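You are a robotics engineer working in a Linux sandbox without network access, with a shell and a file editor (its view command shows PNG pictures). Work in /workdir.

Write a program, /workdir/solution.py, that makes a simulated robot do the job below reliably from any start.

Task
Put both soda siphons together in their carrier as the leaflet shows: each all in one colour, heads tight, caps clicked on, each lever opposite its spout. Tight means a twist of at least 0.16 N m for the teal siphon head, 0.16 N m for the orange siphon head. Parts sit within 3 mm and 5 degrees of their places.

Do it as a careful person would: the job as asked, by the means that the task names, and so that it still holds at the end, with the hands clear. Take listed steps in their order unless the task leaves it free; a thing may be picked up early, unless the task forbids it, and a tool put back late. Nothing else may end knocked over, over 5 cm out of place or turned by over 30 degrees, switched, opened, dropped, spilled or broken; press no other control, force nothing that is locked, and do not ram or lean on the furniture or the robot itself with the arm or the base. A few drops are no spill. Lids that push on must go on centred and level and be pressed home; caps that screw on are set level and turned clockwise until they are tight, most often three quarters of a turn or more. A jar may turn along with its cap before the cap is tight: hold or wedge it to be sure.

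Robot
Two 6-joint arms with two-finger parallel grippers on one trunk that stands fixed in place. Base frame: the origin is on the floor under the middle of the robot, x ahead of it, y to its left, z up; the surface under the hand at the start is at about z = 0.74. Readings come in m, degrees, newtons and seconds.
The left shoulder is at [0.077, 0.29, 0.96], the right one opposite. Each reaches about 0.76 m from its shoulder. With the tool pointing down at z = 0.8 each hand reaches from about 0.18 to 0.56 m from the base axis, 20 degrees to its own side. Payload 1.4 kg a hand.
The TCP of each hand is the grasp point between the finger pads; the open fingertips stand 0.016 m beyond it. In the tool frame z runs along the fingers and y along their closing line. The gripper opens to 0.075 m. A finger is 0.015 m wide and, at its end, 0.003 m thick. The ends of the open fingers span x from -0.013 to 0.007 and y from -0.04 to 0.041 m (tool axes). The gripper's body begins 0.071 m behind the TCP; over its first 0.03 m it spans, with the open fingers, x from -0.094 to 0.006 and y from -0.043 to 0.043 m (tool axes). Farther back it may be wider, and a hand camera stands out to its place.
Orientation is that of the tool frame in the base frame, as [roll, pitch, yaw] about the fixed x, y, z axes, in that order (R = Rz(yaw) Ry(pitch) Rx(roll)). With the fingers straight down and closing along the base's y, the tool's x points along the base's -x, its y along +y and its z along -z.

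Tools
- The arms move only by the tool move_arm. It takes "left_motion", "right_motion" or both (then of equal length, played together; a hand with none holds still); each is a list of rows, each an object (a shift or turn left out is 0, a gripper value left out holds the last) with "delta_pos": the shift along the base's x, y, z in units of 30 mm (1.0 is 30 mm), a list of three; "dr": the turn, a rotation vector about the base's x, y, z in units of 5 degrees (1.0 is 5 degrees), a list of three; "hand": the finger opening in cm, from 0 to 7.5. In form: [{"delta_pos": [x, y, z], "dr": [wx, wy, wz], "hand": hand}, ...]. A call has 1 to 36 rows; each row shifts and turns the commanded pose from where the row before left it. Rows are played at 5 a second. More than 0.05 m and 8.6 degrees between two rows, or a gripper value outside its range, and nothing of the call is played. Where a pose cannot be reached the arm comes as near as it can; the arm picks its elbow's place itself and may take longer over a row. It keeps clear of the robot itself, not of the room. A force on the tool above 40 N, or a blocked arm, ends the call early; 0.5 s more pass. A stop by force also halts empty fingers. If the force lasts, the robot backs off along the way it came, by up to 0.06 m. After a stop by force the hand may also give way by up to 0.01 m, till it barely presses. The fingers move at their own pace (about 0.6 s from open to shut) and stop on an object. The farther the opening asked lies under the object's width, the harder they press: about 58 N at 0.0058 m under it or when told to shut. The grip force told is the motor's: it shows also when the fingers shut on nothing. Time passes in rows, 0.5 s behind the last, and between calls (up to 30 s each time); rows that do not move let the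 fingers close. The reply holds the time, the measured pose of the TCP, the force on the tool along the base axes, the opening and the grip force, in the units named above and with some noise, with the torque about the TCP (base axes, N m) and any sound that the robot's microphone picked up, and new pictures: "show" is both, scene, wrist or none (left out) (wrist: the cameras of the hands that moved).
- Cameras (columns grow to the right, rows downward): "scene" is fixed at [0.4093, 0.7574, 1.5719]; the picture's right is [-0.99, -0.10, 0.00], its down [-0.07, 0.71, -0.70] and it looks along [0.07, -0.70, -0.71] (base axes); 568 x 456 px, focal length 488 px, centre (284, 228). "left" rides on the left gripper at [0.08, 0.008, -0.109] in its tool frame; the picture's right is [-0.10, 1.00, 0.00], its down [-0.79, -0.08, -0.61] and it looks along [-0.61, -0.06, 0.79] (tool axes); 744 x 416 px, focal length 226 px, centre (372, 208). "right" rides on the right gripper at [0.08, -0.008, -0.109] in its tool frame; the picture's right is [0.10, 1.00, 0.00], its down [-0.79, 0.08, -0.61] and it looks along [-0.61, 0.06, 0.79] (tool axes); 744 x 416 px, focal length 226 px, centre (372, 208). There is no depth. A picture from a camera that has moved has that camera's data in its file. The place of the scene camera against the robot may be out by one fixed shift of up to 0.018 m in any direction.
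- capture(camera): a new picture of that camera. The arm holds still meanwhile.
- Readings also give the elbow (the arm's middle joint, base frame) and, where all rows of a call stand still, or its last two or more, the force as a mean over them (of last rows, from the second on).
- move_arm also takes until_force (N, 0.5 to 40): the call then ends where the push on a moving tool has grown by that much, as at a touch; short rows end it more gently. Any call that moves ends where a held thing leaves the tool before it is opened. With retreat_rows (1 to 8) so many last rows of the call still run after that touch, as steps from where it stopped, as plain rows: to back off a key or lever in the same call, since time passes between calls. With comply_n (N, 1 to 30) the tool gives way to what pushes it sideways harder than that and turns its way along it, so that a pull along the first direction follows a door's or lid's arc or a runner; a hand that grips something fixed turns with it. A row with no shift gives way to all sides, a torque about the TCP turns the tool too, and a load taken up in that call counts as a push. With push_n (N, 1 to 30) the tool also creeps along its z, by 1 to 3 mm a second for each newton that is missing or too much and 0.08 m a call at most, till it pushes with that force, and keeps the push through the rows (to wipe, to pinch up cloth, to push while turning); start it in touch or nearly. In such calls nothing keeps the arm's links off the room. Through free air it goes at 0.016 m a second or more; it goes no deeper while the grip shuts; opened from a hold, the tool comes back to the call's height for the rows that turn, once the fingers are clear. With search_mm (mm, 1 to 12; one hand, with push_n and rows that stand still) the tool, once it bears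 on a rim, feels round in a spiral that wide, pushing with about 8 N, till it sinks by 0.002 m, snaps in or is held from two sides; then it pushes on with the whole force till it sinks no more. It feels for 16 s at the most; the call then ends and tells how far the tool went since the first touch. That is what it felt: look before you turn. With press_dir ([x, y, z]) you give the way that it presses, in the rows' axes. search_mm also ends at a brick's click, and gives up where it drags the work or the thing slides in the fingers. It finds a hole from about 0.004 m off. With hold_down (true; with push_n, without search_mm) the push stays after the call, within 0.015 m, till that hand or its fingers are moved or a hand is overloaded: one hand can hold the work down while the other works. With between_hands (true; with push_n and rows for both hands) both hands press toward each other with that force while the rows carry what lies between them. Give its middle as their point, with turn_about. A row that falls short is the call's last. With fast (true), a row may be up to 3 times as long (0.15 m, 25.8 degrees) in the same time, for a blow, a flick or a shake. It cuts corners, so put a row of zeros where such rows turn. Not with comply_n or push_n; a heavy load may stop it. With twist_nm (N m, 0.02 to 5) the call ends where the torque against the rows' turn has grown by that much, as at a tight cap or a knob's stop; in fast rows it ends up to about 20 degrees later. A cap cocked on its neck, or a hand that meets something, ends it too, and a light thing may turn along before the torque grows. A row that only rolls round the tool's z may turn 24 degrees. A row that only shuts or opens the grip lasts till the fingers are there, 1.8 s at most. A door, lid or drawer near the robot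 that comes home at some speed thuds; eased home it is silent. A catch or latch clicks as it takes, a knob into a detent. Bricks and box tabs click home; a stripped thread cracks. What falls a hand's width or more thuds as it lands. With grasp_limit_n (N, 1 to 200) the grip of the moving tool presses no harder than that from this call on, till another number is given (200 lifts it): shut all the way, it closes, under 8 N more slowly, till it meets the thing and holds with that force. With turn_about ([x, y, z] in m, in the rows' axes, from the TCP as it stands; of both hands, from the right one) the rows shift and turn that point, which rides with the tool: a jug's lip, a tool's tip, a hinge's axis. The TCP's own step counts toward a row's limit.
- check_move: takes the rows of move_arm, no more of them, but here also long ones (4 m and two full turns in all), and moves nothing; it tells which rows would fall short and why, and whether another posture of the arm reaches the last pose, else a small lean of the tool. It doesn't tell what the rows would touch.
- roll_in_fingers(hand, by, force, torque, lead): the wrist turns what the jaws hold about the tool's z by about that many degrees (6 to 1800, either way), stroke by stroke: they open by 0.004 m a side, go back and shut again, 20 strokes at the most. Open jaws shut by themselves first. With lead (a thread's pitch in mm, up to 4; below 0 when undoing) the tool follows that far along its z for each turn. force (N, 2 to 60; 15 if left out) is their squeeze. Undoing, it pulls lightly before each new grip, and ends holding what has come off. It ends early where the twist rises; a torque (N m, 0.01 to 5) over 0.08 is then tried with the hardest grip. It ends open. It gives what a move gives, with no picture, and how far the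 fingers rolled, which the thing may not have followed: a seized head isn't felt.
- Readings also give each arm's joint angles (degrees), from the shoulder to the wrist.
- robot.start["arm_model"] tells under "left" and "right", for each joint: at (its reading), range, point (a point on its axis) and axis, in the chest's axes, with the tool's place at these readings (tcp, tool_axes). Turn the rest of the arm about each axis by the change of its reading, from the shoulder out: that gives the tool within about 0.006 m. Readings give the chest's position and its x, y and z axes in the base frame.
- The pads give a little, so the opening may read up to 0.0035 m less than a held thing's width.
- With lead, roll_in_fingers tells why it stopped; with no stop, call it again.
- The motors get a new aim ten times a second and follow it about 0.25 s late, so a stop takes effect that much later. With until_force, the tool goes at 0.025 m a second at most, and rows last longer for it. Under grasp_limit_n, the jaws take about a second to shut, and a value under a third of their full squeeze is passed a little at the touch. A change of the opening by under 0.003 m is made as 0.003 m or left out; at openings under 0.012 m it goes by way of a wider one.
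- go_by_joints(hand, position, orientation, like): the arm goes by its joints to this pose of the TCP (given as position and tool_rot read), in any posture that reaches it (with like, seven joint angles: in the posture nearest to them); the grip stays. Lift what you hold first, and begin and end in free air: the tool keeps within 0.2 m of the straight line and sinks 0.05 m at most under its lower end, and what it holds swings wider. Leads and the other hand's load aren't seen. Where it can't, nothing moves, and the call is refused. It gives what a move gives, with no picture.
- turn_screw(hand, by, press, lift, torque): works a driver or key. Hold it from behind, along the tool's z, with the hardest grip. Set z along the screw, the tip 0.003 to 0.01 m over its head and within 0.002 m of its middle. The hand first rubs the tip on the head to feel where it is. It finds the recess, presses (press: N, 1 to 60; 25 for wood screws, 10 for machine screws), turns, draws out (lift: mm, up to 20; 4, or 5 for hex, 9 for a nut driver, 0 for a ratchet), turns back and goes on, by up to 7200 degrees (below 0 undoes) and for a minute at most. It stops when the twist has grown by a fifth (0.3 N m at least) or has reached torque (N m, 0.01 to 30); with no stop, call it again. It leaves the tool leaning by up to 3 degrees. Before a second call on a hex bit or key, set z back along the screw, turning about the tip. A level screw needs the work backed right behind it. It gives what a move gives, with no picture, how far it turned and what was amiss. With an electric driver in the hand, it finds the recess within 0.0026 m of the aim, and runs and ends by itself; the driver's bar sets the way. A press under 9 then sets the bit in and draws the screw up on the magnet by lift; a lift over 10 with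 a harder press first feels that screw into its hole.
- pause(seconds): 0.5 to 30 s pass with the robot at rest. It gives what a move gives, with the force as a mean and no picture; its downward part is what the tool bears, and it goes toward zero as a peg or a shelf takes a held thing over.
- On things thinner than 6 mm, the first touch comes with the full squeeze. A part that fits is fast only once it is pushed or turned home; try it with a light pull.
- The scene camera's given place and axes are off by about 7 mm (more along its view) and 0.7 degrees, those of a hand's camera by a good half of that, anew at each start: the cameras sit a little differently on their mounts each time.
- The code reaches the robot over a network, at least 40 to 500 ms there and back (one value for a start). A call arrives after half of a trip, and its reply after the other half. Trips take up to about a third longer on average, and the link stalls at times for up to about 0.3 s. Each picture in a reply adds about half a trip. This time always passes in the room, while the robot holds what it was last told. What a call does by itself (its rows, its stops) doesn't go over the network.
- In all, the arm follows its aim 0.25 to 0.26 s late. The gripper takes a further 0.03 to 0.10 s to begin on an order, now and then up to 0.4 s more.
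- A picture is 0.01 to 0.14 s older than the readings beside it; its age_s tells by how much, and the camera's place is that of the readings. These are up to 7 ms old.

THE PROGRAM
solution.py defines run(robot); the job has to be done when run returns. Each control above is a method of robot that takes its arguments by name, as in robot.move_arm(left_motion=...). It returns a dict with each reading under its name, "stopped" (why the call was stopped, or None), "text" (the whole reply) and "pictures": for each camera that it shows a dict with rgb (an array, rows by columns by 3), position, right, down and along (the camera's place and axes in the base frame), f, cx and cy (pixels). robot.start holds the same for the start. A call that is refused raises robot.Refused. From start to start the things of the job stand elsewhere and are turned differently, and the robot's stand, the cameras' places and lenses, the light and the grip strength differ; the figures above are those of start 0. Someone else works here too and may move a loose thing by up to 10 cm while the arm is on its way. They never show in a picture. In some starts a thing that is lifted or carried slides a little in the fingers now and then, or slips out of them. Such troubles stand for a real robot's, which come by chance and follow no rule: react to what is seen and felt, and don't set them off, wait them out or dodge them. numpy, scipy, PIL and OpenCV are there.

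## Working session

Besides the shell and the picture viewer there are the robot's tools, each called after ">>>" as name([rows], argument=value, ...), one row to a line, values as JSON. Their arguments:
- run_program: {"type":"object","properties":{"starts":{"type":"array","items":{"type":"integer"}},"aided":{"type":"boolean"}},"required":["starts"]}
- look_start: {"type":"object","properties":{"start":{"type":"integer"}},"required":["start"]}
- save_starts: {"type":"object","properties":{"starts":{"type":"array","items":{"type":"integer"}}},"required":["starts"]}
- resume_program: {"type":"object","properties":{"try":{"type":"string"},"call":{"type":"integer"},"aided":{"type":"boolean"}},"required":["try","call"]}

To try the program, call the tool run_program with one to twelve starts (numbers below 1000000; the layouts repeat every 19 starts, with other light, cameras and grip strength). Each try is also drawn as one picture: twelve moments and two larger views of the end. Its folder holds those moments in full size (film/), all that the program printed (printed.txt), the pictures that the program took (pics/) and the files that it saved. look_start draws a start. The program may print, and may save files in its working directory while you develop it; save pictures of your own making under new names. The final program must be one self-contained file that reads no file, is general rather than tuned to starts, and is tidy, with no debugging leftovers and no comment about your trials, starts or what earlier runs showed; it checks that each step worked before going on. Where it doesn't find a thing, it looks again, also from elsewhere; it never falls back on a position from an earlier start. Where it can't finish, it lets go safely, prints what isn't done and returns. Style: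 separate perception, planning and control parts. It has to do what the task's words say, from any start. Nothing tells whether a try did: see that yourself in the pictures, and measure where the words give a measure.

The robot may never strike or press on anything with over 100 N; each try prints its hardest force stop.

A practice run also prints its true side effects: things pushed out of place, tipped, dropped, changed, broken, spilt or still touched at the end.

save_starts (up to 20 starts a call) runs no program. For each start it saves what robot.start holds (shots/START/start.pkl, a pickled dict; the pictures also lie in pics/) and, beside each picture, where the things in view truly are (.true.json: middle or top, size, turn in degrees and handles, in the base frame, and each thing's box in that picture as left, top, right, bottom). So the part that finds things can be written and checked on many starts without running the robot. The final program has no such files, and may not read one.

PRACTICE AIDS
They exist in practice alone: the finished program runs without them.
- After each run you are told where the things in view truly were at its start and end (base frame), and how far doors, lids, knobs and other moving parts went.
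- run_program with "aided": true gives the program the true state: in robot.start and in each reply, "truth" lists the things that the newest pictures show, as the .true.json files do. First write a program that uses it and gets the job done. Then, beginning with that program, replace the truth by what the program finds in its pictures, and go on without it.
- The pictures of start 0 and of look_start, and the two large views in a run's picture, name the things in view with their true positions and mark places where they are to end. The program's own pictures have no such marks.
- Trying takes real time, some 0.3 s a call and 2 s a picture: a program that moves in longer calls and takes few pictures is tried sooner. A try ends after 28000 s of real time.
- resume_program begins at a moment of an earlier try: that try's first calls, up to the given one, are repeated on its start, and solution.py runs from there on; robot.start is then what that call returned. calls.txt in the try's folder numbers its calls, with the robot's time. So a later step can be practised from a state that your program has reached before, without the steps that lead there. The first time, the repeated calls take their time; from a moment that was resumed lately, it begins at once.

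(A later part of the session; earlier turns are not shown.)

```bash
cd /workdir && cat src/world.py
```

```text
# ======================================================================================
# Perception: the joint estimate
# ======================================================================================

class Belief:
    """Small corrections x to all frames and to the arms' readings, with their joint covariance P."""

    def __init__(self):
        self.x, self.P = np.zeros(0), np.zeros((0, 0))

    def add(self, spreads, means=0.0):
        slot = slice(len(self.x), len(self.x) + len(spreads))
        self.x, self.P = np.append(self.x, np.zeros(len(spreads)) + means), np.pad(self.P, (0, len(spreads)))
        self.P[slot, slot] = np.diag(np.square(spreads))
        return slot

    def weigh(self, prior, J, info, pull):
        """One Gauss-Newton step from `prior` with evidence on J x. Returns the covariance that would follow."""
        PJ = self.P @ J.T
        gain = np.linalg.solve((np.eye(len(J)) + info @ J @ PJ).T, PJ.T).T
        self.x = prior + gain @ (pull + info @ J @ (self.x - prior))
        P = self.P - gain @ info @ PJ.T
        return (P + P.T) / 2

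    def observe(self, J, miss, spread):
        info = np.diag(1 / np.square(spread))
        self.P = self.weigh(self.x, J, info, info @ miss)

    def rewrite(self, slot, rows):
        """The corrections in a slot become the given mix of all the old ones."""
        self.P[slot] = rows @ self.P
        self.P[:, slot] = self.P @ rows.T


def six(shifts, turns):
    return np.r_[np.broadcast_to(shifts, 3), np.broadcast_to(turns, 3)]


class Frame:
    """A pose that is known only roughly, and rides on a parent frame or on the base."""

    def __init__(self, belief, local=np.eye(4), spread=np.zeros(6), parent=None):
        self.belief, self.local, self.parent = belief, local, parent
        self.slot = belief.add(spread)

    @property
    def T(self):
        own = self.local @ displacement(self.belief.x[self.slot])
        return own if self.parent is None else self.parent.T @ own

    def jacobian(self):
        """The frame's twist in the base frame for each unit of the belief's corrections."""
        J = np.zeros((6, len(self.belief.x))) if self.parent is None else self.parent.jacobian()
        J[:, self.slot] += adjoint(self.T)
        return J

    def against(self, other, point):
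        """The same for a point of this frame, less that of another frame."""
        return adjoint(pose(-point)) @ (self.jacobian() - (0 if other is None else other.jacobian()))

    def doubt(self, other, point):
        """The spread of the frame's pose against another frame, along the base's axes."""
        J = self.against(other, point)
        return np.sqrt(abs(((J @ self.belief.P) * J).sum(1)))

    def put(self, T, parent=None):
        """Gives the frame a new mean pose and parent; what is known of its error stays."""
        self.parent, self.local = parent, T if parent is None else inverse(parent.T) @ T
        self.belief.x[self.slot] = 0

    def take_over(self, frame, parent=None):
        """Takes a frame's present pose and error, and from now on rides on `parent`."""
        J = frame.against(parent, np.zeros(3))
        self.put(frame.T, parent)
        self.belief.rewrite(self.slot, adjoint(inverse(self.T)) @ J)

    def rides_on(self, other):
        return self.parent is not None and (self.parent is other or self.parent.rides_on(other))


class Thing(Frame):
    """A part or fixture. Its play is how it can shift and turn unseen: along the base's axes, or a holding tool's."""
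    SLIDES, LOOSE, SNUG = six((MM, MM, 0), (0, 0, 1.5 * DEG)), six(MM, 2 * DEG), six((0.2 * MM, 0.2 * MM, 0.05 * MM), 0.1 * DEG)
    IN_GRIP = six((MM, 0.15 * MM, MM), (0.5 * DEG, 2 * DEG, 0.5 * DEG))

    def __init__(self, belief, kind, colour):
        super().__init__(belief)
        self.kind, self.colour, self.shape = kind, colour, part_shape(kind, colour)
        self.name, self.play = f'{colour} {kind}', self.SLIDES
        self.found = False  # its pose is known
        self.missed = False  # the last good look didn't show it there
        self.upset = False  # it may rest in an unusual way
        self.firm = False  # it was last taken with a hold that will do for fitting it
        self.berths = []  # the holes that it may have dropped into: each a thing, and a pose on that

    @property
    def middle(self):
        return carry(self.T, self.shape.middle)

    def attach(self, parent, play):
        """From now on the thing rides on another frame, or on the base."""
        self.take_over(self, parent)
        self.play = play

    def reset(self, T, spread, play, parent=None, camera=None):
        """Starts afresh with the thing at T. If a camera saw it there on the table, it shares that camera's error."""
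        self.put(T, parent)
        J = np.zeros((6, len(self.belief.x)))
        if camera is not None:
            ray, seen = T[:3, 3] - camera.T[:3, 3], camera.against(None, T[:3, 3])
            J[:3], J[5] = seen[:3] - np.outer(ray / min(ray[2], -0.3 * norm(ray)), seen[2]), seen[5]
            J[2] = 0
        self.belief.rewrite(self.slot, adjoint(pose(R=T[:3, :3].T)) @ J)
        self.loosen(spread)
        self.found, self.missed, self.play = True, False, play

    def loosen(self, spread, pivot=None):
        """Adds to the error, along the axes of the pose `pivot` and about its origin. Spin is tracked only on the table."""
        A = adjoint(inverse(self.T) @ (pose(self.middle) if pivot is None else pivot))
        A[5] *= self.kind not in ROUND and self.parent is None
        self.belief.P[self.slot, self.slot] += (A * np.square(spread)) @ A.T

    def shake(self, amount=1.0):
        """Allows for so much of its play."""
        self.loosen(amount * self.play, self.parent.T if isinstance(self.parent, Hand) else None)

    def lose(self):
        self.attach(None, self.SLIDES)
        self.found, self.upset = False, True

    def supports(self):
        """The things under this one, from the top down."""
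        return [self.parent, *self.parent.supports()] if isinstance(self.parent, Thing) else []

    def expect(self, T, spread, frame=None):
        """Takes as evidence that the thing lies at T, a pose that rides on `frame`."""
        self.belief.observe(self.against(frame, T[:3, 3]), mismatch(self.T, T), spread)


class Hand(Frame):
    """Where a tool truly is: the readings, with offsets, give and backlash in the joints, and some wobble."""
    WOBBLE, BACKLASH = six(0.5 * MM, 0.1 * DEG), 0.15 * DEG
    # For each joint: a fixed offset, give under the arm's weight, slack taken up by weight, and by the last move.
    TYPICAL = np.array([[0, 0, 0, 0, 0, 0], [0, .05, .1, .2, .3, 0], [0, 0, 0, 0, .08, .16], [-.14, -.06, -.02, -.02, -.06, -.06]]) * DEG
    SPREADS = np.array([[1, 1, 1.5, 2.5, 2.5, 2.5], [0, .03, .08, .2, .3, 0], [0, 0, 0, .1, .05, .05], [.05] * 6]) * DEG
    JOINT_SIGNS = {'left': (-1, 1, 1, 1, 1, 1), 'right': (1, 1, 1, 1, -1, -1)}

    def __init__(self, belief, side, reply):
        self.side, self.name = side, f'{side} hand'
        self.foot = Frame(belief, pose(FEET[side]), six(8 * MM, DEG))
        self.errors = belief.add(self.SPREADS.ravel(), self.TYPICAL.ravel())
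        self.belief, self.parent, self.slot = belief, self.foot, belief.add(self.WOBBLE)
        self.gap, self.last_way = reply[f'{side}_finger_gap'], np.zeros(6)
        self.take(self.joints_in(reply))
        read = pose(FEET[side]) @ forward(self.reading)
        self.camera = Frame(belief, inverse(read) @ camera_pose(reply['pictures'][side]), six((3 * MM, 3 * MM, 5 * MM), 0.4 * DEG), self)
        self.fingers = [Finger(self, sign) for sign in FINGERS]
        belief.observe(self.against(None, read[:3, 3])[:3], np.zeros(3), np.full(3, 8 * MM))

    def joints_in(self, reply):
        """The joint readings, refined by the reading of the tool's pose."""
        q = (np.delete(reply[f'{self.side}_joint angles'], 2) - (0, 0, 0, 0, 90, 0)) * self.JOINT_SIGNS[self.side] * DEG
        R = Rotation.from_euler('xyz', reply[f'{self.side}_tool_rot'], degrees=True).as_matrix()
        T, frames = pose(np.subtract(reply[f'{self.side}_position'], FEET[self.side]), R), joint_frames(q)
        weights = six(DEG / MM, 1)
        J = joint_twists(frames, T[:3, 3]) * weights[:, None]
        return q + np.linalg.solve(J.T @ J + np.eye(6), J.T @ (weights * mismatch(frames[6], T)))

    def causes_at(self, q):
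        torques = weight_torques(q)
        return np.array([np.ones(6), torques, np.tanh(torques / 0.05), self.last_way])

    def take(self, reading):
        self.reading, self.causes = reading, self.causes_at(reading)

    def offsets(self, causes):
        return (causes * self.belief.x[self.errors].reshape(4, 6)).sum(0)

    def follow(self, reply, path=None):
        """Takes in new readings, after a move along `path` or after holding still."""
        self.gap, reading = reply[f'{self.side}_finger_gap'], self.joints_in(reply)
        travel = abs(reading - self.reading).max()
        if path is None and travel < 0.15 * DEG:
            return
        q = self.reading
        for later in [] if path is None else path:
            later = np.where(abs(later - reading) > DEG, later, q)
            self.last_way, q = np.clip(self.last_way + (later - q) / self.BACKLASH, -1, 1), later
        self.last_way = np.clip(self.last_way + (reading - q) / self.BACKLASH, -1, 1)
        self.take(reading)
        self.forget_wobble(0.96 * math.exp(-travel / (8 * DEG)))

    def forget_wobble(self, kept):
        self.belief.x[self.slot] *= kept
        self.belief.rewrite(self.slot, kept * np.eye(len(self.belief.x))[self.slot])
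        self.belief.P[self.slot, self.slot] += (1 - kept ** 2) * np.diag(self.WOBBLE ** 2)

    @property
    def joints(self):
        return self.reading + self.offsets(self.causes)

    @property
    def local(self):
        return forward(self.joints)

    def frames(self, readings):
        """The true frames of the joints and the tool at other readings."""
        return self.foot.T @ joint_frames(readings + self.offsets(self.causes))

    def readings_for(self, tools):
        """The readings at which the tool truly is at these poses, or NaN."""
        return joints_for(inverse(self.foot.T) @ tools @ displacement(-self.belief.x[self.slot])) - self.offsets(self.causes)

    def jacobian(self):
        J = super().jacobian()
        J[:, self.errors] += np.tile(joint_twists(self.frames(self.reading), np.zeros(3)), 4) * self.causes.ravel()
        return J

    def bodies(self, reading=None):
        """The arm's own (shape, pose, margin), as it may hide things or be in the way."""
        frames = self.frames(self.reading if reading is None else reading)
        T = frames[6] @ displacement(self.belief.x[self.slot])
        return ([(shape, T @ shift(y=sign * self.gap / 2), 1.5 * MM) for sign, shape in FINGERS.items()]
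                + [(PALM, T, 3 * MM), (CAMERA_BODY, T, 3 * MM)] + [(shape, frames[joint], 8 * MM) for joint, shape in LINKS])


class Finger:
    """An empty finger, whose outline tells how the camera sits on the hand."""

    def __init__(self, hand, sign):
        self.hand, self.sign, self.shape, self.jacobian = hand, sign, FINGERS[sign], hand.jacobian

    @property
    def T(self):
        return self.hand.T @ shift(y=self.sign * self.hand.gap / 2)


class Sighting:
    """What one view tells of one thing."""
    POINT_NOISE, EDGE_BIAS, SHAPE_ERROR = 0.3, 0.2, six(0.12 * MM, 0.15 * DEG)

    def __init__(self, view, thing):
        self.view, self.thing = view, thing
        self.outline = outline = Outline(view, thing.shape, thing.T)
        self.foreshortened = False  # a tube's swing between the fingers hardly shows in their own camera
        if isinstance(thing, Thing) and thing.parent is not None:
            outline.keep(outline.colours != 'steel')
            self.foreshortened = thing.kind == 'tube' and thing.parent.name == f'{view.name} hand'
        if isinstance(thing, Finger) and len(outline):
            backdrop = sample(view.light, outline.across(np.array([10.0])))[:, 0]
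            outline.keep(outline.rim & (outline.local[:, 2] > -0.044) & (backdrop > 110))

    def seek(self, P, narrowing):
        """Looks for the outline as far off as it may be. Returns the widest reach, in pixels."""
        outline, T = self.outline, self.thing.T
        outline.pixels = self.view.project(carry(T, outline.local))[0]
        self.J = self.thing.jacobian() - self.view.camera.jacobian()
        slopes = outline.slopes(self.view, T)[1]
        spreads = np.sqrt(abs(((slopes @ (self.J @ P @ self.J.T)) * slopes).sum(1)))
        self.reach = np.clip(np.minimum(3 * spreads + 1, 18) * narrowing, 1.8, None)
        self.offsets, self.clear = outline.seek_edge(self.view, self.reach)
        wide = (self.reach > 5) & ~np.isin(outline.colours, GREYS)
        if wide.any():
            offsets, clear = outline.seek_colour(self.view, self.reach)
            self.offsets[wide], self.clear[wide] = offsets[wide], clear[wide]
        return self.reach.max()

    def evidence(self, sharpness):
        """Information on the thing's twist against the camera, and the pull on it, less what may be bias."""
        T = self.thing.T
        moved, slopes = self.outline.slopes(self.view, T)
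        self.misses = self.offsets - moved
        weights = self.clear / (1 + (self.misses * sharpness / self.reach) ** 2) ** 2
        weights *= min(1, self.outline.spacing / 4) / (self.POINT_NOISE * np.maximum(1, self.reach / 3)) ** 2
        A = np.column_stack([slopes, self.outline.rim])
        bias = np.diag([0] * 6 + [self.EDGE_BIAS])
        bias[:6, :6] = adjoint(pose(carry(T, self.outline.local.mean(0)))) * self.SHAPE_ERROR
        if self.foreshortened:
            bias = np.column_stack([bias, np.append(adjoint(self.thing.parent.T)[:, 4] * 10 * DEG, 0)])
        info, pull = A.T @ (A * weights[:, None]), A.T @ (weights * self.misses)
        lessen = np.linalg.inv(np.eye(7) + info @ bias @ bias.T)
        return (lessen @ info)[:6, :6], (lessen @ pull)[:6]

    def judge(self):
        """How long the visible rim is, and how much of it has the right colour inside and an edge on it."""
        outline = self.outline
        main = outline.rim & (outline.colours != 'steel')
        self.length = main.sum() * outline.spacing
        inside = outline.within(self.view, np.array([-3.5, -1.5, 0.5])).max(1) > 0.4
        self.coloured = inside[main].mean() if main.any() else 0
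        depths = self.view.project(carry(self.thing.T, outline.local))[1]
        self.edged = ((self.clear > 0.1) & (abs(self.misses) < 0.6 + 0.3 * MM * self.view.f / depths))[main].mean() if main.any() else 0
        self.telling = self.length > 45
        self.agrees = self.coloured > 0.55 and self.edged > 0.3
        self.proves = self.agrees and self.length > 20 and (self.edged > 0.5 or outline.colours[0] not in GREYS)


class World:
    """All that is believed about the things and the hands, and the latest views of them."""
    MEMORY = 14

    def __init__(self, reply):
        self.belief = belief = Belief()
        self.hands = {side: Hand(belief, side, reply) for side in FEET}
        self.cameras = {side: hand.camera for side, hand in self.hands.items()}
        self.cameras['scene'] = Frame(belief, camera_pose(reply['pictures']['scene']), six(14 * MM, 0.6 * DEG))
        self.balances = {name: grey_balance(reply['pictures'][name]) for name in self.cameras}
        self.clock, self.chance = reply['clock'], np.random.default_rng(0)
        self.table_edge = -0.47  # the y of the table's right edge, behind which stands a wall; near till it is seen
        self.views, self.spare_frames = [], [Frame(belief) for _ in range(self.MEMORY)]
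        self.leaflet, self.carrier, self.stand = (Thing(belief, *pair) for pair in
                                                  (('leaflet', 'paper'), ('carrier', 'wood'), ('stand', 'brown')))
        self.bottles, self.heads, self.caps = ([Thing(belief, kind, colour) for colour in ('teal', 'orange')]
                                               for kind in ('bottle', 'head', 'cap'))
        self.seals, self.pins, self.tubes = ([Thing(belief, *pair) for _ in range(2)] for pair in
                                             (('seal', 'red'), ('pin', 'brass'), ('tube', 'white')))
        self.things = [self.leaflet, self.carrier, *self.bottles, self.stand, *self.tubes, *self.heads, *self.caps,
                       *self.seals, *self.pins]
        for tube, sign in zip(self.tubes, (1, -1)):
            tube.berths.append((self.stand, shift(sign * STAND_HOLE, 0, STAND_FLOOR)))
        self.first_guess = belief.x.copy(), belief.P.copy()

    def known(self):
        return [thing for thing in self.things if thing.found and all(support.found for support in thing.supports())]

    def other(self, hand):
        return next(other for other in self.hands.values() if other is not hand)

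    def load_of(self, hand):
        return next((thing for thing in self.known() if thing.parent is hand), None)

    def loads(self):
        return [thing for thing in self.known() if isinstance(thing.parent, Hand)]

    def view_of(self, name, picture):
        return View(name, picture, self.cameras[name], self.balances[name])

    def robot_bodies(self, view):
        if view.robot_cover is not None:
            return view.robot_bodies
        return [body for side, hand in self.hands.items() for body in hand.bodies()
                if side != view.name or body[0] in (PALM, *FINGERS.values())]

    def remember(self, view):
        """Notes with a view where the camera and the robot were, so that it can be searched later."""
        frame = self.spare_frames.pop() if self.spare_frames else self.views.pop(0).camera
        frame.take_over(view.camera)
        view.camera, view.T, view.robot_bodies = frame, frame.T, self.robot_bodies(view)
        view.hands = {hand: (hand.reading, hand.causes, hand.gap) for hand in self.hands.values()}
        view.robot_cover = np.zeros(view.size[::-1], np.uint8)
        for shape, T, _ in view.robot_bodies:
            view.paint(view.robot_cover, shape.solids, T)
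        self.views.append(view)

    def sightings(self, view, things):
        sightings = [Sighting(view, thing) for thing in things]
        bodies = [(thing.shape, thing.T, MM) for thing in self.known()] + self.robot_bodies(view)
        if any(isinstance(thing, Finger) for thing in things):
            bodies = [(shape, T, 0) for shape, T, _ in bodies]
        drop_hidden(view, [sighting.outline for sighting in sightings], bodies)
        return [sighting for sighting in sightings if len(sighting.outline) > 5]

    def fit(self, view, things, prior=None):
        """Moves the belief till the outlines of the things lie on the picture's edges."""
        belief = self.belief
        prior = belief.x.copy() if prior is None else prior
        narrowing, reach, sightings = 1.0, math.inf, []
        while reach > 1.8:
            view.T = view.camera.T
            if reach > 4:
                sightings = self.sightings(view, things)
            if not sightings:
                return {}
            reach = max(sighting.seek(belief.P, narrowing) for sighting in sightings)
            narrowing *= 0.55
            J = np.vstack([sighting.J for sighting in sightings])
            for sharpness in (1.5, 2.5, 3):
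                infos, pulls = zip(*(sighting.evidence(sharpness) for sighting in sightings))
                P = belief.weigh(prior, J, block_diag(*infos), np.concatenate(pulls))
                view.T = view.camera.T
        belief.P = P
        for sighting in sightings:
            sighting.judge()
        return {sighting.thing: sighting for sighting in sightings}

    def aim(self, view, things):
        """Fits a camera whose direction is still rough: first tries turns of it for the best overlap of colours."""
        prior = self.belief.x.copy()
        steps = np.arange(-10, 10.1, 1.25) * DEG
        turns = np.array(list(itertools.product(steps, steps, steps[::4] * 0.8)))
        scores = np.zeros(len(turns))
        view.T = view.camera.T
        for thing in things:
            points = carry(thing.T, thing.shape.skin[::len(thing.shape.skin) // 60])
            seen = carry(pose(R=Rotation.from_rotvec(-turns).as_matrix()) @ inverse(view.T), points)
            pixels = view.centre + view.f * seen[..., :2] / np.maximum(seen[..., 2:], 1e-3)
            blurred = cv2.GaussianBlur(view.masks[thing.colour], (0, 0), 2)
            scores += (sample(blurred, pixels) / 255 * view.shows(pixels, seen[..., 2])).sum(1) * (thing.colour not in GREYS)
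        best = turns[np.argmax(scores - 0.03 * (norm(turns, axis=1) / DEG) ** 2)]
        info = np.eye(3) / (0.3 * DEG) ** 2
        self.belief.weigh(prior, view.camera.jacobian()[3:], info, info @ view.T[:3, :3] @ best)
        return self.fit(view, things, prior)

    def track(self, view):
        """Fits a view. A thing that fits badly may have shifted; one that isn't there is left out and marked as missed."""
        belief = self.belief
        things = [thing for thing in self.known() if thing is not self.leaflet]
        fit = self.aim if view.camera.doubt(self.cameras['scene'], view.T[:3, 3])[3:].max() > DEG else self.fit
        x, P = belief.x.copy(), belief.P.copy()

        def attempt(shifted, absent):
            belief.x, belief.P = x.copy(), P.copy()
            for thing in shifted:
                thing.shake(5)
            return fit(view, [thing for thing in things if thing not in absent])

        first = attempt([], [])
        doubtful = [thing for thing, sighting in first.items() if sighting.telling and sighting.edged < 0.65]
        second = attempt(doubtful, []) if doubtful else {}
        shifted = [thing for thing in doubtful if thing in second and second[thing].edged > max(first[thing].edged + 0.2, 0.55)]
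        best = {thing: second[thing] if thing in shifted else first[thing] for thing in first}
        absent = [thing for thing, sighting in best.items() if not sighting.agrees]
        for thing, sighting in best.items():
            if sighting.telling:
                by_edges = thing.parent is None or thing.colour in GREYS and not thing.supports()
                thing.missed = not sighting.agrees if by_edges else sighting.coloured < 0.45
        return attempt(shifted, absent) if doubtful or absent else first

    def take_in(self, view, with_fingers=False):
        if with_fingers and view.name in self.hands:
            self.fit(view, self.hands[view.name].fingers)
        sightings = self.track(view)
        self.remember(view)
        return sightings

    def go_over(self):
        """Fits the latest views anew, starting from the present estimate, so that no early mistake lingers in it."""
        belief, views, (x, P) = self.belief, self.views, self.first_guess
        self.views, self.spare_frames = [], self.spare_frames + [view.camera for view in views]
        belief.P, pull = P.copy(), np.linalg.pinv(P) @ (x - belief.x)
        for thing in self.known():
            thing.shake(8)
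        for view in views:
            for hand, state in view.hands.items():
                hand.reading, hand.causes, hand.gap = state
                hand.forget_wobble(0)
            view.camera, view.robot_cover = self.cameras[view.name], None
            self.take_in(view, with_fingers=True)
        belief.x += belief.P @ pull
```

```bash
cd /workdir && cat src/view.py src/parts.py
```

```text
# ======================================================================================
# Perception: pictures
# ======================================================================================

GREYS = ('white', 'steel')
# The hues and the saturations of the coloured materials: lowest, highest, and how softly each range ends.
TINTS = {'teal': ((160, 198, 8), (0.3, 9, 0.15)), 'red': ((-10, 12, 4), (0.33, 9, 0.15)),
         'orange': ((12, 28, 4), (0.55, 9, 0.12)), 'brown': ((15, 28, 4), (0.28, 0.6, 0.1)),
         'wood': ((27, 62, 4), (0.2, 0.68, 0.1)), 'brass': ((29, 55, 4), (0.35, 9, 0.15))}


def band(x, low, high, soft):
    return np.clip(np.minimum(x - low, high - x) / soft + 0.5, 0, 1)


def sample(image, pixels):
    pixels = pixels.astype(np.float32)
    return cv2.remap(image, pixels[..., 0], pixels[..., 1], cv2.INTER_LINEAR, borderMode=cv2.BORDER_REPLICATE).astype(np.float32)


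def grey_balance(picture):
    """The colour cast of a camera."""
    rgb = cv2.GaussianBlur(np.asarray(picture['rgb'], np.float32), (0, 0), 0.7)
    top, low = rgb.max(2), rgb.min(2)
    greys = np.vstack([rgb[(top - low < 0.3 * top) & (top > 100) & (top < 245)], np.ones(3)])
    return np.median(greys / greys.mean(1, keepdims=True), 0).astype(np.float32)


def camera_pose(picture):
    axes = np.column_stack([picture[name] for name in ('right', 'down', 'along')])
    return pose(picture['position'], Rotation.from_matrix(axes).as_matrix())


class View:
    """One picture, with masks from 0 to 255 for how much its pixels look like each material, and its camera's pose T."""

    def __init__(self, name, picture, camera, balance):
        self.name, self.camera, self.T, self.robot_cover = name, camera, camera.T, None
        self.f, self.centre = picture['f'], np.array([picture['cx'], picture['cy']]) - 0.5
        self.rgb = np.asarray(picture['rgb'], np.uint8)
        self.size = np.array(self.rgb.shape[1::-1])
        smooth = cv2.GaussianBlur(self.rgb.astype(np.float32), (0, 0), 0.7) / balance
        hue, sat, val = cv2.split(cv2.cvtColor(smooth, cv2.COLOR_RGB2HSV))
        hue = (hue + 60) % 360 - 60
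        warm_hue = hue - np.clip(val - 140, 0, 130) * 0.07  # warm colours turn yellow where they are bright
        masks, tinged = {}, 0.45 * band(sat * val, 7, 999, 4)  # in glare or deep shade, little but the hue is left
        for colour, (hues, (low, high, soft)) in TINTS.items():
            full = np.maximum(band(sat, low, high, soft) * band(sat * val, 12, 999, 8), tinged * band(sat, max(0.11, low / 3), high, 0.05))
            masks[colour] = band(hue if colour in ('teal', 'red') else warm_hue, *hues) * full
        masks['steel'] = band(sat, -1, 0.25, 0.1) * band(val, 0, 999, 30)
        masks['white'] = masks['steel'] * band(val, 70, 999, 30)
        masks['black'] = band(val, -99, 100, 30) * band(sat * val, -99, 16, 8)
        self.masks = {colour: (255 * mask).astype(np.uint8) for colour, mask in masks.items()}
        self.light = np.minimum(val * (sat < 0.3), 255).astype(np.uint8)

    def project(self, points):
        """Pixels and depths of points."""
        P = (points - self.T[:3, 3]) @ self.T[:3, :3]
        return self.centre + self.f * P[..., :2] / np.maximum(P[..., 2:], 1e-3), P[..., 2]

    def shows(self, pixels, depths, margin=3):
        return (depths > 0.02) & (pixels > margin).all(-1) & (pixels < self.size - 1 - margin).all(-1)

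    def at_height(self, pixel, z):
        """The point at height z that lies behind a pixel."""
        ray = self.T[:3, :3] @ np.append((pixel - self.centre) / self.f, 1)
        return self.T[:3, 3] + ray * (z - self.T[2, 3]) / min(ray[2], -1e-3)

    def paint(self, image, solids, T, corner=(0, 0), scale=1, value=255):
        """Draws the silhouettes of solids into an image that starts at the pixel `corner`."""
        for piece in (piece for solid in solids for piece in solid.pieces):
            pixels, depths = self.project(carry(T, piece))
            if (depths > 0.02).sum() > 2:
                pixels = ((pixels[depths > 0.02] + 0.5 - corner) * scale - 0.5).clip(-9999, 9999)
                cv2.fillConvexPoly(image, cv2.convexHull((pixels * 16).astype(np.int32)), value, cv2.LINE_8, 4)


class Outline:
    """Points on those edges of a shape that face a view, with their normals in the picture."""

    def __init__(self, view, shape, T, count=200):
        a, b, n1, n2 = shape.edges
        sight = unit(carry(inverse(T), view.T[:3, 3]) - (a + b) / 2)
        facing1, facing2 = (n1 * sight).sum(1), (n2 * sight).sum(1)
        rim = (facing1 > 0) != (facing2 > 0)
        edges = np.nonzero(rim | (np.minimum(facing1, facing2) > 0.15) & ((n1 * n2).sum(1) < 0.5))[0]
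        (first, z1), (last, z2) = view.project(carry(T, a[edges])), view.project(carry(T, b[edges]))
        lengths = norm(last - first, axis=1) * (view.shows(first, z1, -9) & view.shows(last, z2, -9))
        ends = np.cumsum(lengths)
        self.spacing = max(1.5, lengths.sum() / count)
        stations = np.arange(self.spacing / 2, lengths.sum(), self.spacing)
        k = np.searchsorted(ends, stations)
        t, edges = ((stations - ends[k]) / lengths[k] + 1)[:, None], edges[k]
        self.local = a[edges] * (1 - t) + b[edges] * t
        self.lifted = carry(T, self.local + 0.8 * MM * unit(n1[edges] + n2[edges]))
        self.pixels, depths = view.project(carry(T, self.local))
        self.normals = unit((last - first)[k][:, ::-1] * [1, -1])
        self.normals *= np.where(((view.project(self.lifted)[0] - self.pixels) * self.normals).sum(1) < 0, -1, 1)[:, None]
        self.rim, self.colours = rim[edges], shape.colours[edges]
        self.deep = 0.7 * np.minimum(norm(self.local[:, :2], axis=1), 0.025) * view.f / np.maximum(depths, 0.02)
        self.keep(view.shows(self.pixels, depths))

    def __len__(self):
        return len(self.local)

    def keep(self, chosen):
        for name in ('local', 'lifted', 'pixels', 'normals', 'rim', 'colours', 'deep'):
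            setattr(self, name, getattr(self, name)[chosen])

    def slopes(self, view, T):
        """How far the points have moved along their normals, and how they move on with a twist of the shape."""
        points = carry(T, self.local)
        pixels, depths = view.project(points)
        gain = np.column_stack([self.normals * view.f, ((view.centre - pixels) * self.normals).sum(1)])
        gain = gain / np.maximum(depths, 0.02)[:, None] @ view.T[:3, :3].T
        return ((pixels - self.pixels) * self.normals).sum(1), np.hstack([gain, np.cross(points, gain)])

    def across(self, offsets):
        return self.pixels[:, None] + self.normals[:, None] * offsets[..., None]

    def material(self, view, offsets):
        """How much the picture looks like the shape's own material at offsets along the normals."""
        pixels = self.across(offsets)
        found = np.zeros(pixels.shape[:2], np.float32)
        for colour in set(self.colours):
            found[self.colours == colour] = sample(view.masks[colour], pixels[self.colours == colour]) / 255
        return found

    def within(self, view, offsets):
        """The same just inside these offsets or, as rims mirror other colours, well inside them."""
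        near = np.maximum(self.material(view, offsets - 1.5), self.material(view, offsets - 2.5))
        return np.maximum(near, 0.6 * self.material(view, offsets - self.deep[:, None]))

    def contrast(self, view, offsets):
        """How sharply the colour changes across the outline, at evenly spaced offsets."""
        tangents = self.normals[:, None, ::-1] * [1, -1]
        strips = sum(sample(view.rgb, self.across(offsets) + tangents * t) for t in (-1, 0, 1)) / 3
        change = 2 * ndimage.gaussian_filter1d(strips, 1.3, axis=1, order=1, mode='nearest')
        grey = change.mean(2, keepdims=True)
        return np.sqrt(((change - grey) ** 2).sum(2) + 0.5 * grey[..., 0] ** 2)

    def ridges(self, view, offsets):
        """From 0 to 1, how near a clear edge lies to each of these offsets, which are half a pixel apart."""
        size = self.contrast(view, offsets)
        return 3 * ndimage.gaussian_filter1d(is_peak(size) * size / (size + 8), 1.2, axis=1)

    def seek_colour(self, view, reach):
        """Offsets to where the material ends, within each point's reach in pixels, and how clear they are."""
        offsets = np.arange(-int(reach.max()) - 5, int(reach.max()) + 6.0)
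        drop = ndimage.correlate1d(self.material(view, offsets), np.array([1, 1, 1, 0, -1, -1, -1]) / 3, mode='nearest')
        drop *= np.minimum(ndimage.maximum_filter1d(self.contrast(view, offsets), 5) / 12, 1)
        best = (drop * nearness(offsets, reach)).argmax(1)
        clear = drop[np.arange(len(self)), best] * self.rim * ~np.isin(self.colours, GREYS)
        return offsets[best], np.where(clear > 0.4, clear, 0)

    def seek_edge(self, view, reach):
        """Offsets, to a fraction of a pixel, to the sharpest change of colour within reach, and how clear they are."""
        offsets = np.arange(-int(reach.max()) - 4, int(reach.max()) + 4.1, 0.5)
        size, within, without = self.contrast(view, offsets), self.within(view, offsets), self.material(view, offsets + 2)
        worth = np.sqrt(size) * is_peak(size) * (0.15 + within) * (1 - 0.4 * without) * nearness(offsets, reach)
        i, best = np.arange(len(self)), worth.argmax(1).clip(1, len(offsets) - 2)
        left, middle, right = size[i, best - 1], size[i, best], size[i, best + 1]
        found = offsets[best] + 0.25 * (right - left) / np.maximum(2 * middle - left - right, 1e-6)
        clear = np.clip((middle - 2.5) / 8, 0, 1) * (worth[i, best] > 0) * (within[i, best] > 0.3)
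        return np.where(clear > 0, found, 0), clear


def is_peak(rows):
    return (rows >= np.roll(rows, 1, 1)) & (rows > np.roll(rows, -1, 1))


def nearness(offsets, reach):
    t = offsets / reach[:, None]
    return np.exp(-0.85 * t * t) * (abs(t) <= 1)


def drop_hidden(view, outlines, bodies):
    """Takes those points out of the outlines that one of the (shape, pose, margin) bodies hides."""
    points = np.vstack([np.zeros((0, 3))] + [outline.lifted for outline in outlines])
    seen = np.ones(len(points), bool)
    for shape, T, margin in bodies:
        back = inverse(T)
        seen[seen] = ~shape.hides(carry(back, points[seen]), carry(back, view.T[:3, 3]), margin)
    for outline, own in zip(outlines, np.split(seen, np.cumsum([len(outline) for outline in outlines]))):
        outline.keep(own)
# ======================================================================================
# Models: the parts and the robot
# ======================================================================================

POCKET_Y, POCKET_FLOOR, STAND_HOLE, STAND_FLOOR = 0.062, 0.012, 0.032, 0.008
PROFILES = {
    'bottle': [(0, 0), (35.2, 0), (37.9, 3), (37.9, 78), (37, 87), (34, 95), (28.5, 102), (20.7, 108), (15.8, 114), (15.8, 138),
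               (14.7, 139), (14.7, 153.6), (14, 155), (9.2, 155), (9.2, 10), (0, 10)],
    'seal': [(4.5, 0), (7.5, 0), (8.7, 2), (8.7, 7), (13.5, 7), (13.5, 15), (5.8, 15), (4.5, 13.5)],
    'tube': [(0, 0), (4, 0), (4, 130), (9, 130), (9, 142), (0, 142)],
    'head': [(15.4, 0), (20.6, 0), (20.6, 30.9), (17.7, 35.5), (16.6, 37.8), (16.6, 46.3), (12.6, 46.3), (12.6, 55.8), (6.5, 55.8),
             (6.5, 37), (15.4, 37)],
    'pin': [(0, 0), (5.2, 0), (5.8, 1.1), (5.8, 21.4), (7.8, 21.4), (7.8, 30.9), (7.4, 32), (0, 32)],
    'cap': [(13, 0), (16.8, 0), (16.8, 22.2), (11.9, 27.1), (0, 27.1), (0, 23), (13, 23)],
}
SPOUT = [(17, 0, 31.1), (33, 0, 33.4), (44.6, 0, 27.3), (48, 0, 16.2)]
LEVER = [(-13, 20.1), (-30.7, 21.1), (-45.5, 12.5)]
LEAFLET = (420, 297, 27)
# How a part can rest on the table, the usual way first: its lean from upright, and the turns about its own axis that go with it.
RESTS = {'carrier': [(0, None)], 'stand': [(0, None)], 'bottle': [(0, None), (90, [0])], 'seal': [(0, None), (180, None), (90, [0])],
         'tube': [(87.8, [0])], 'head': [(90, [75, -75]), (107, [69, -69]), (0, None)], 'pin': [(0, None), (180, None), (85, [0])],
         'cap': [(0, None), (180, None), (90, [105, -105, 15, -15])]}
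ROUND = ('bottle', 'seal', 'tube', 'pin')
WEIGHTS = {'bottle': 1.0, 'seal': 0, 'tube': 0, 'head': 0.4, 'pin': 0.2, 'cap': 0.1}


def part_shape(kind, colour):
    """A part stands on z = 0; a head's spout points along x, and a cap's lever the other way."""
    if kind == 'carrier':
        pockets = [Lathe(colour, [(0, 12), (39.4, 12), (39.4, 45), (0, 45)], shift(y=y)) for y in (POCKET_Y, -POCKET_Y)]
        return Shape([box(colour, (-55, 55), (-122, 122), (0, 45))], pockets)
    if kind == 'stand':
        return Shape([box(colour, (-55, 55), (-35, 35), (0, 8)), box(colour, (-55, 55), (-20, 20), (8, 58))])
    if kind == 'leaflet':
        w, h, lean = LEAFLET
        return Shape([box(colour, (0, 4), (-w / 2, w / 2), (0, h), turn('y', lean * DEG))])
    solids = [Lathe(colour, PROFILES[kind])]
    if kind == 'head':
        solids += [rod('steel', a, b, 3.7) for a, b in zip(SPOUT, SPOUT[1:])]
    if kind == 'cap':
        solids += [Hull('steel', [(x, y, z + t) for x, z in ends for y in (-5, 5) for t in (0, 3)]) for ends in zip(LEVER, LEVER[1:])]
    return Shape(solids)


def resting(shape, lean, spin=0.0):
    """The pose of a shape that rests on the table, with the middle of its axis over the origin."""
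    T = turn('y', lean * DEG) @ turn('z', spin * DEG) @ shift(z=-shape.middle[2])
    return shift(z=TABLE - carry(T, shape.solids[0].skin)[:, 2].min()) @ T


# Cuts through a finger: z, the far edge's x, and the thickness at the near and the far edge.
FINGER = [(16, -4.4, 2.2, 2.2), (12, -9.7, 3, 3), (-11, -27, 7.05, 4), (-27, -40, 13.7, 7), (-40, -57, 19, 12), (-51, -82, 23.5, 18)]
FINGER_NEAR = 6.2


def finger_shape(sign):
    cuts = [[(x, sign * y, z) for x, thick in ((FINGER_NEAR, near), (far_x, far)) for y in (0, thick)] for z, far_x, near, far in FINGER]
    return Shape([Hull('black', a + b) for a, b in zip(cuts, cuts[1:])] + [box('black', (-88, 6), (0, sign * 23.5), (-68, -51))])


FINGERS = {sign: finger_shape(sign) for sign in (1, -1)}
PALM = Shape([box('black', (-94, 6), (-46, 46), (-101, -62)), rod('black', (-44, 0, -200), (-44, 0, -101), 32)])
CAMERA_BODY = Shape([box('black', (-12, 12), (-15, 15), (-31, 0), shift(0.08, 0, -0.109) @ turn('y', -37.7 * DEG)),
                     rod('black', (-20, 0, -135), (88, 0, -125), 9)])
WALL = Shape([box('paint', (-400, 1200), (-200, -20), (600, 1600))])
# The arm's links as rods: the joint that carries one, its ends and its radius.
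RODS = [(1, (0, 0, 20), (0, 0, 300), 48), (2, (-25, 0, 58), (245, 0, 60), 40), (3, (0, 0, -100), (0, 0, 30), 40),
        (3, (0, 0, -74), (85, 0, -74), 34)]
LINKS = [(joint, Shape([rod('black', a, b, radius)])) for joint, a, b, radius in RODS]
```

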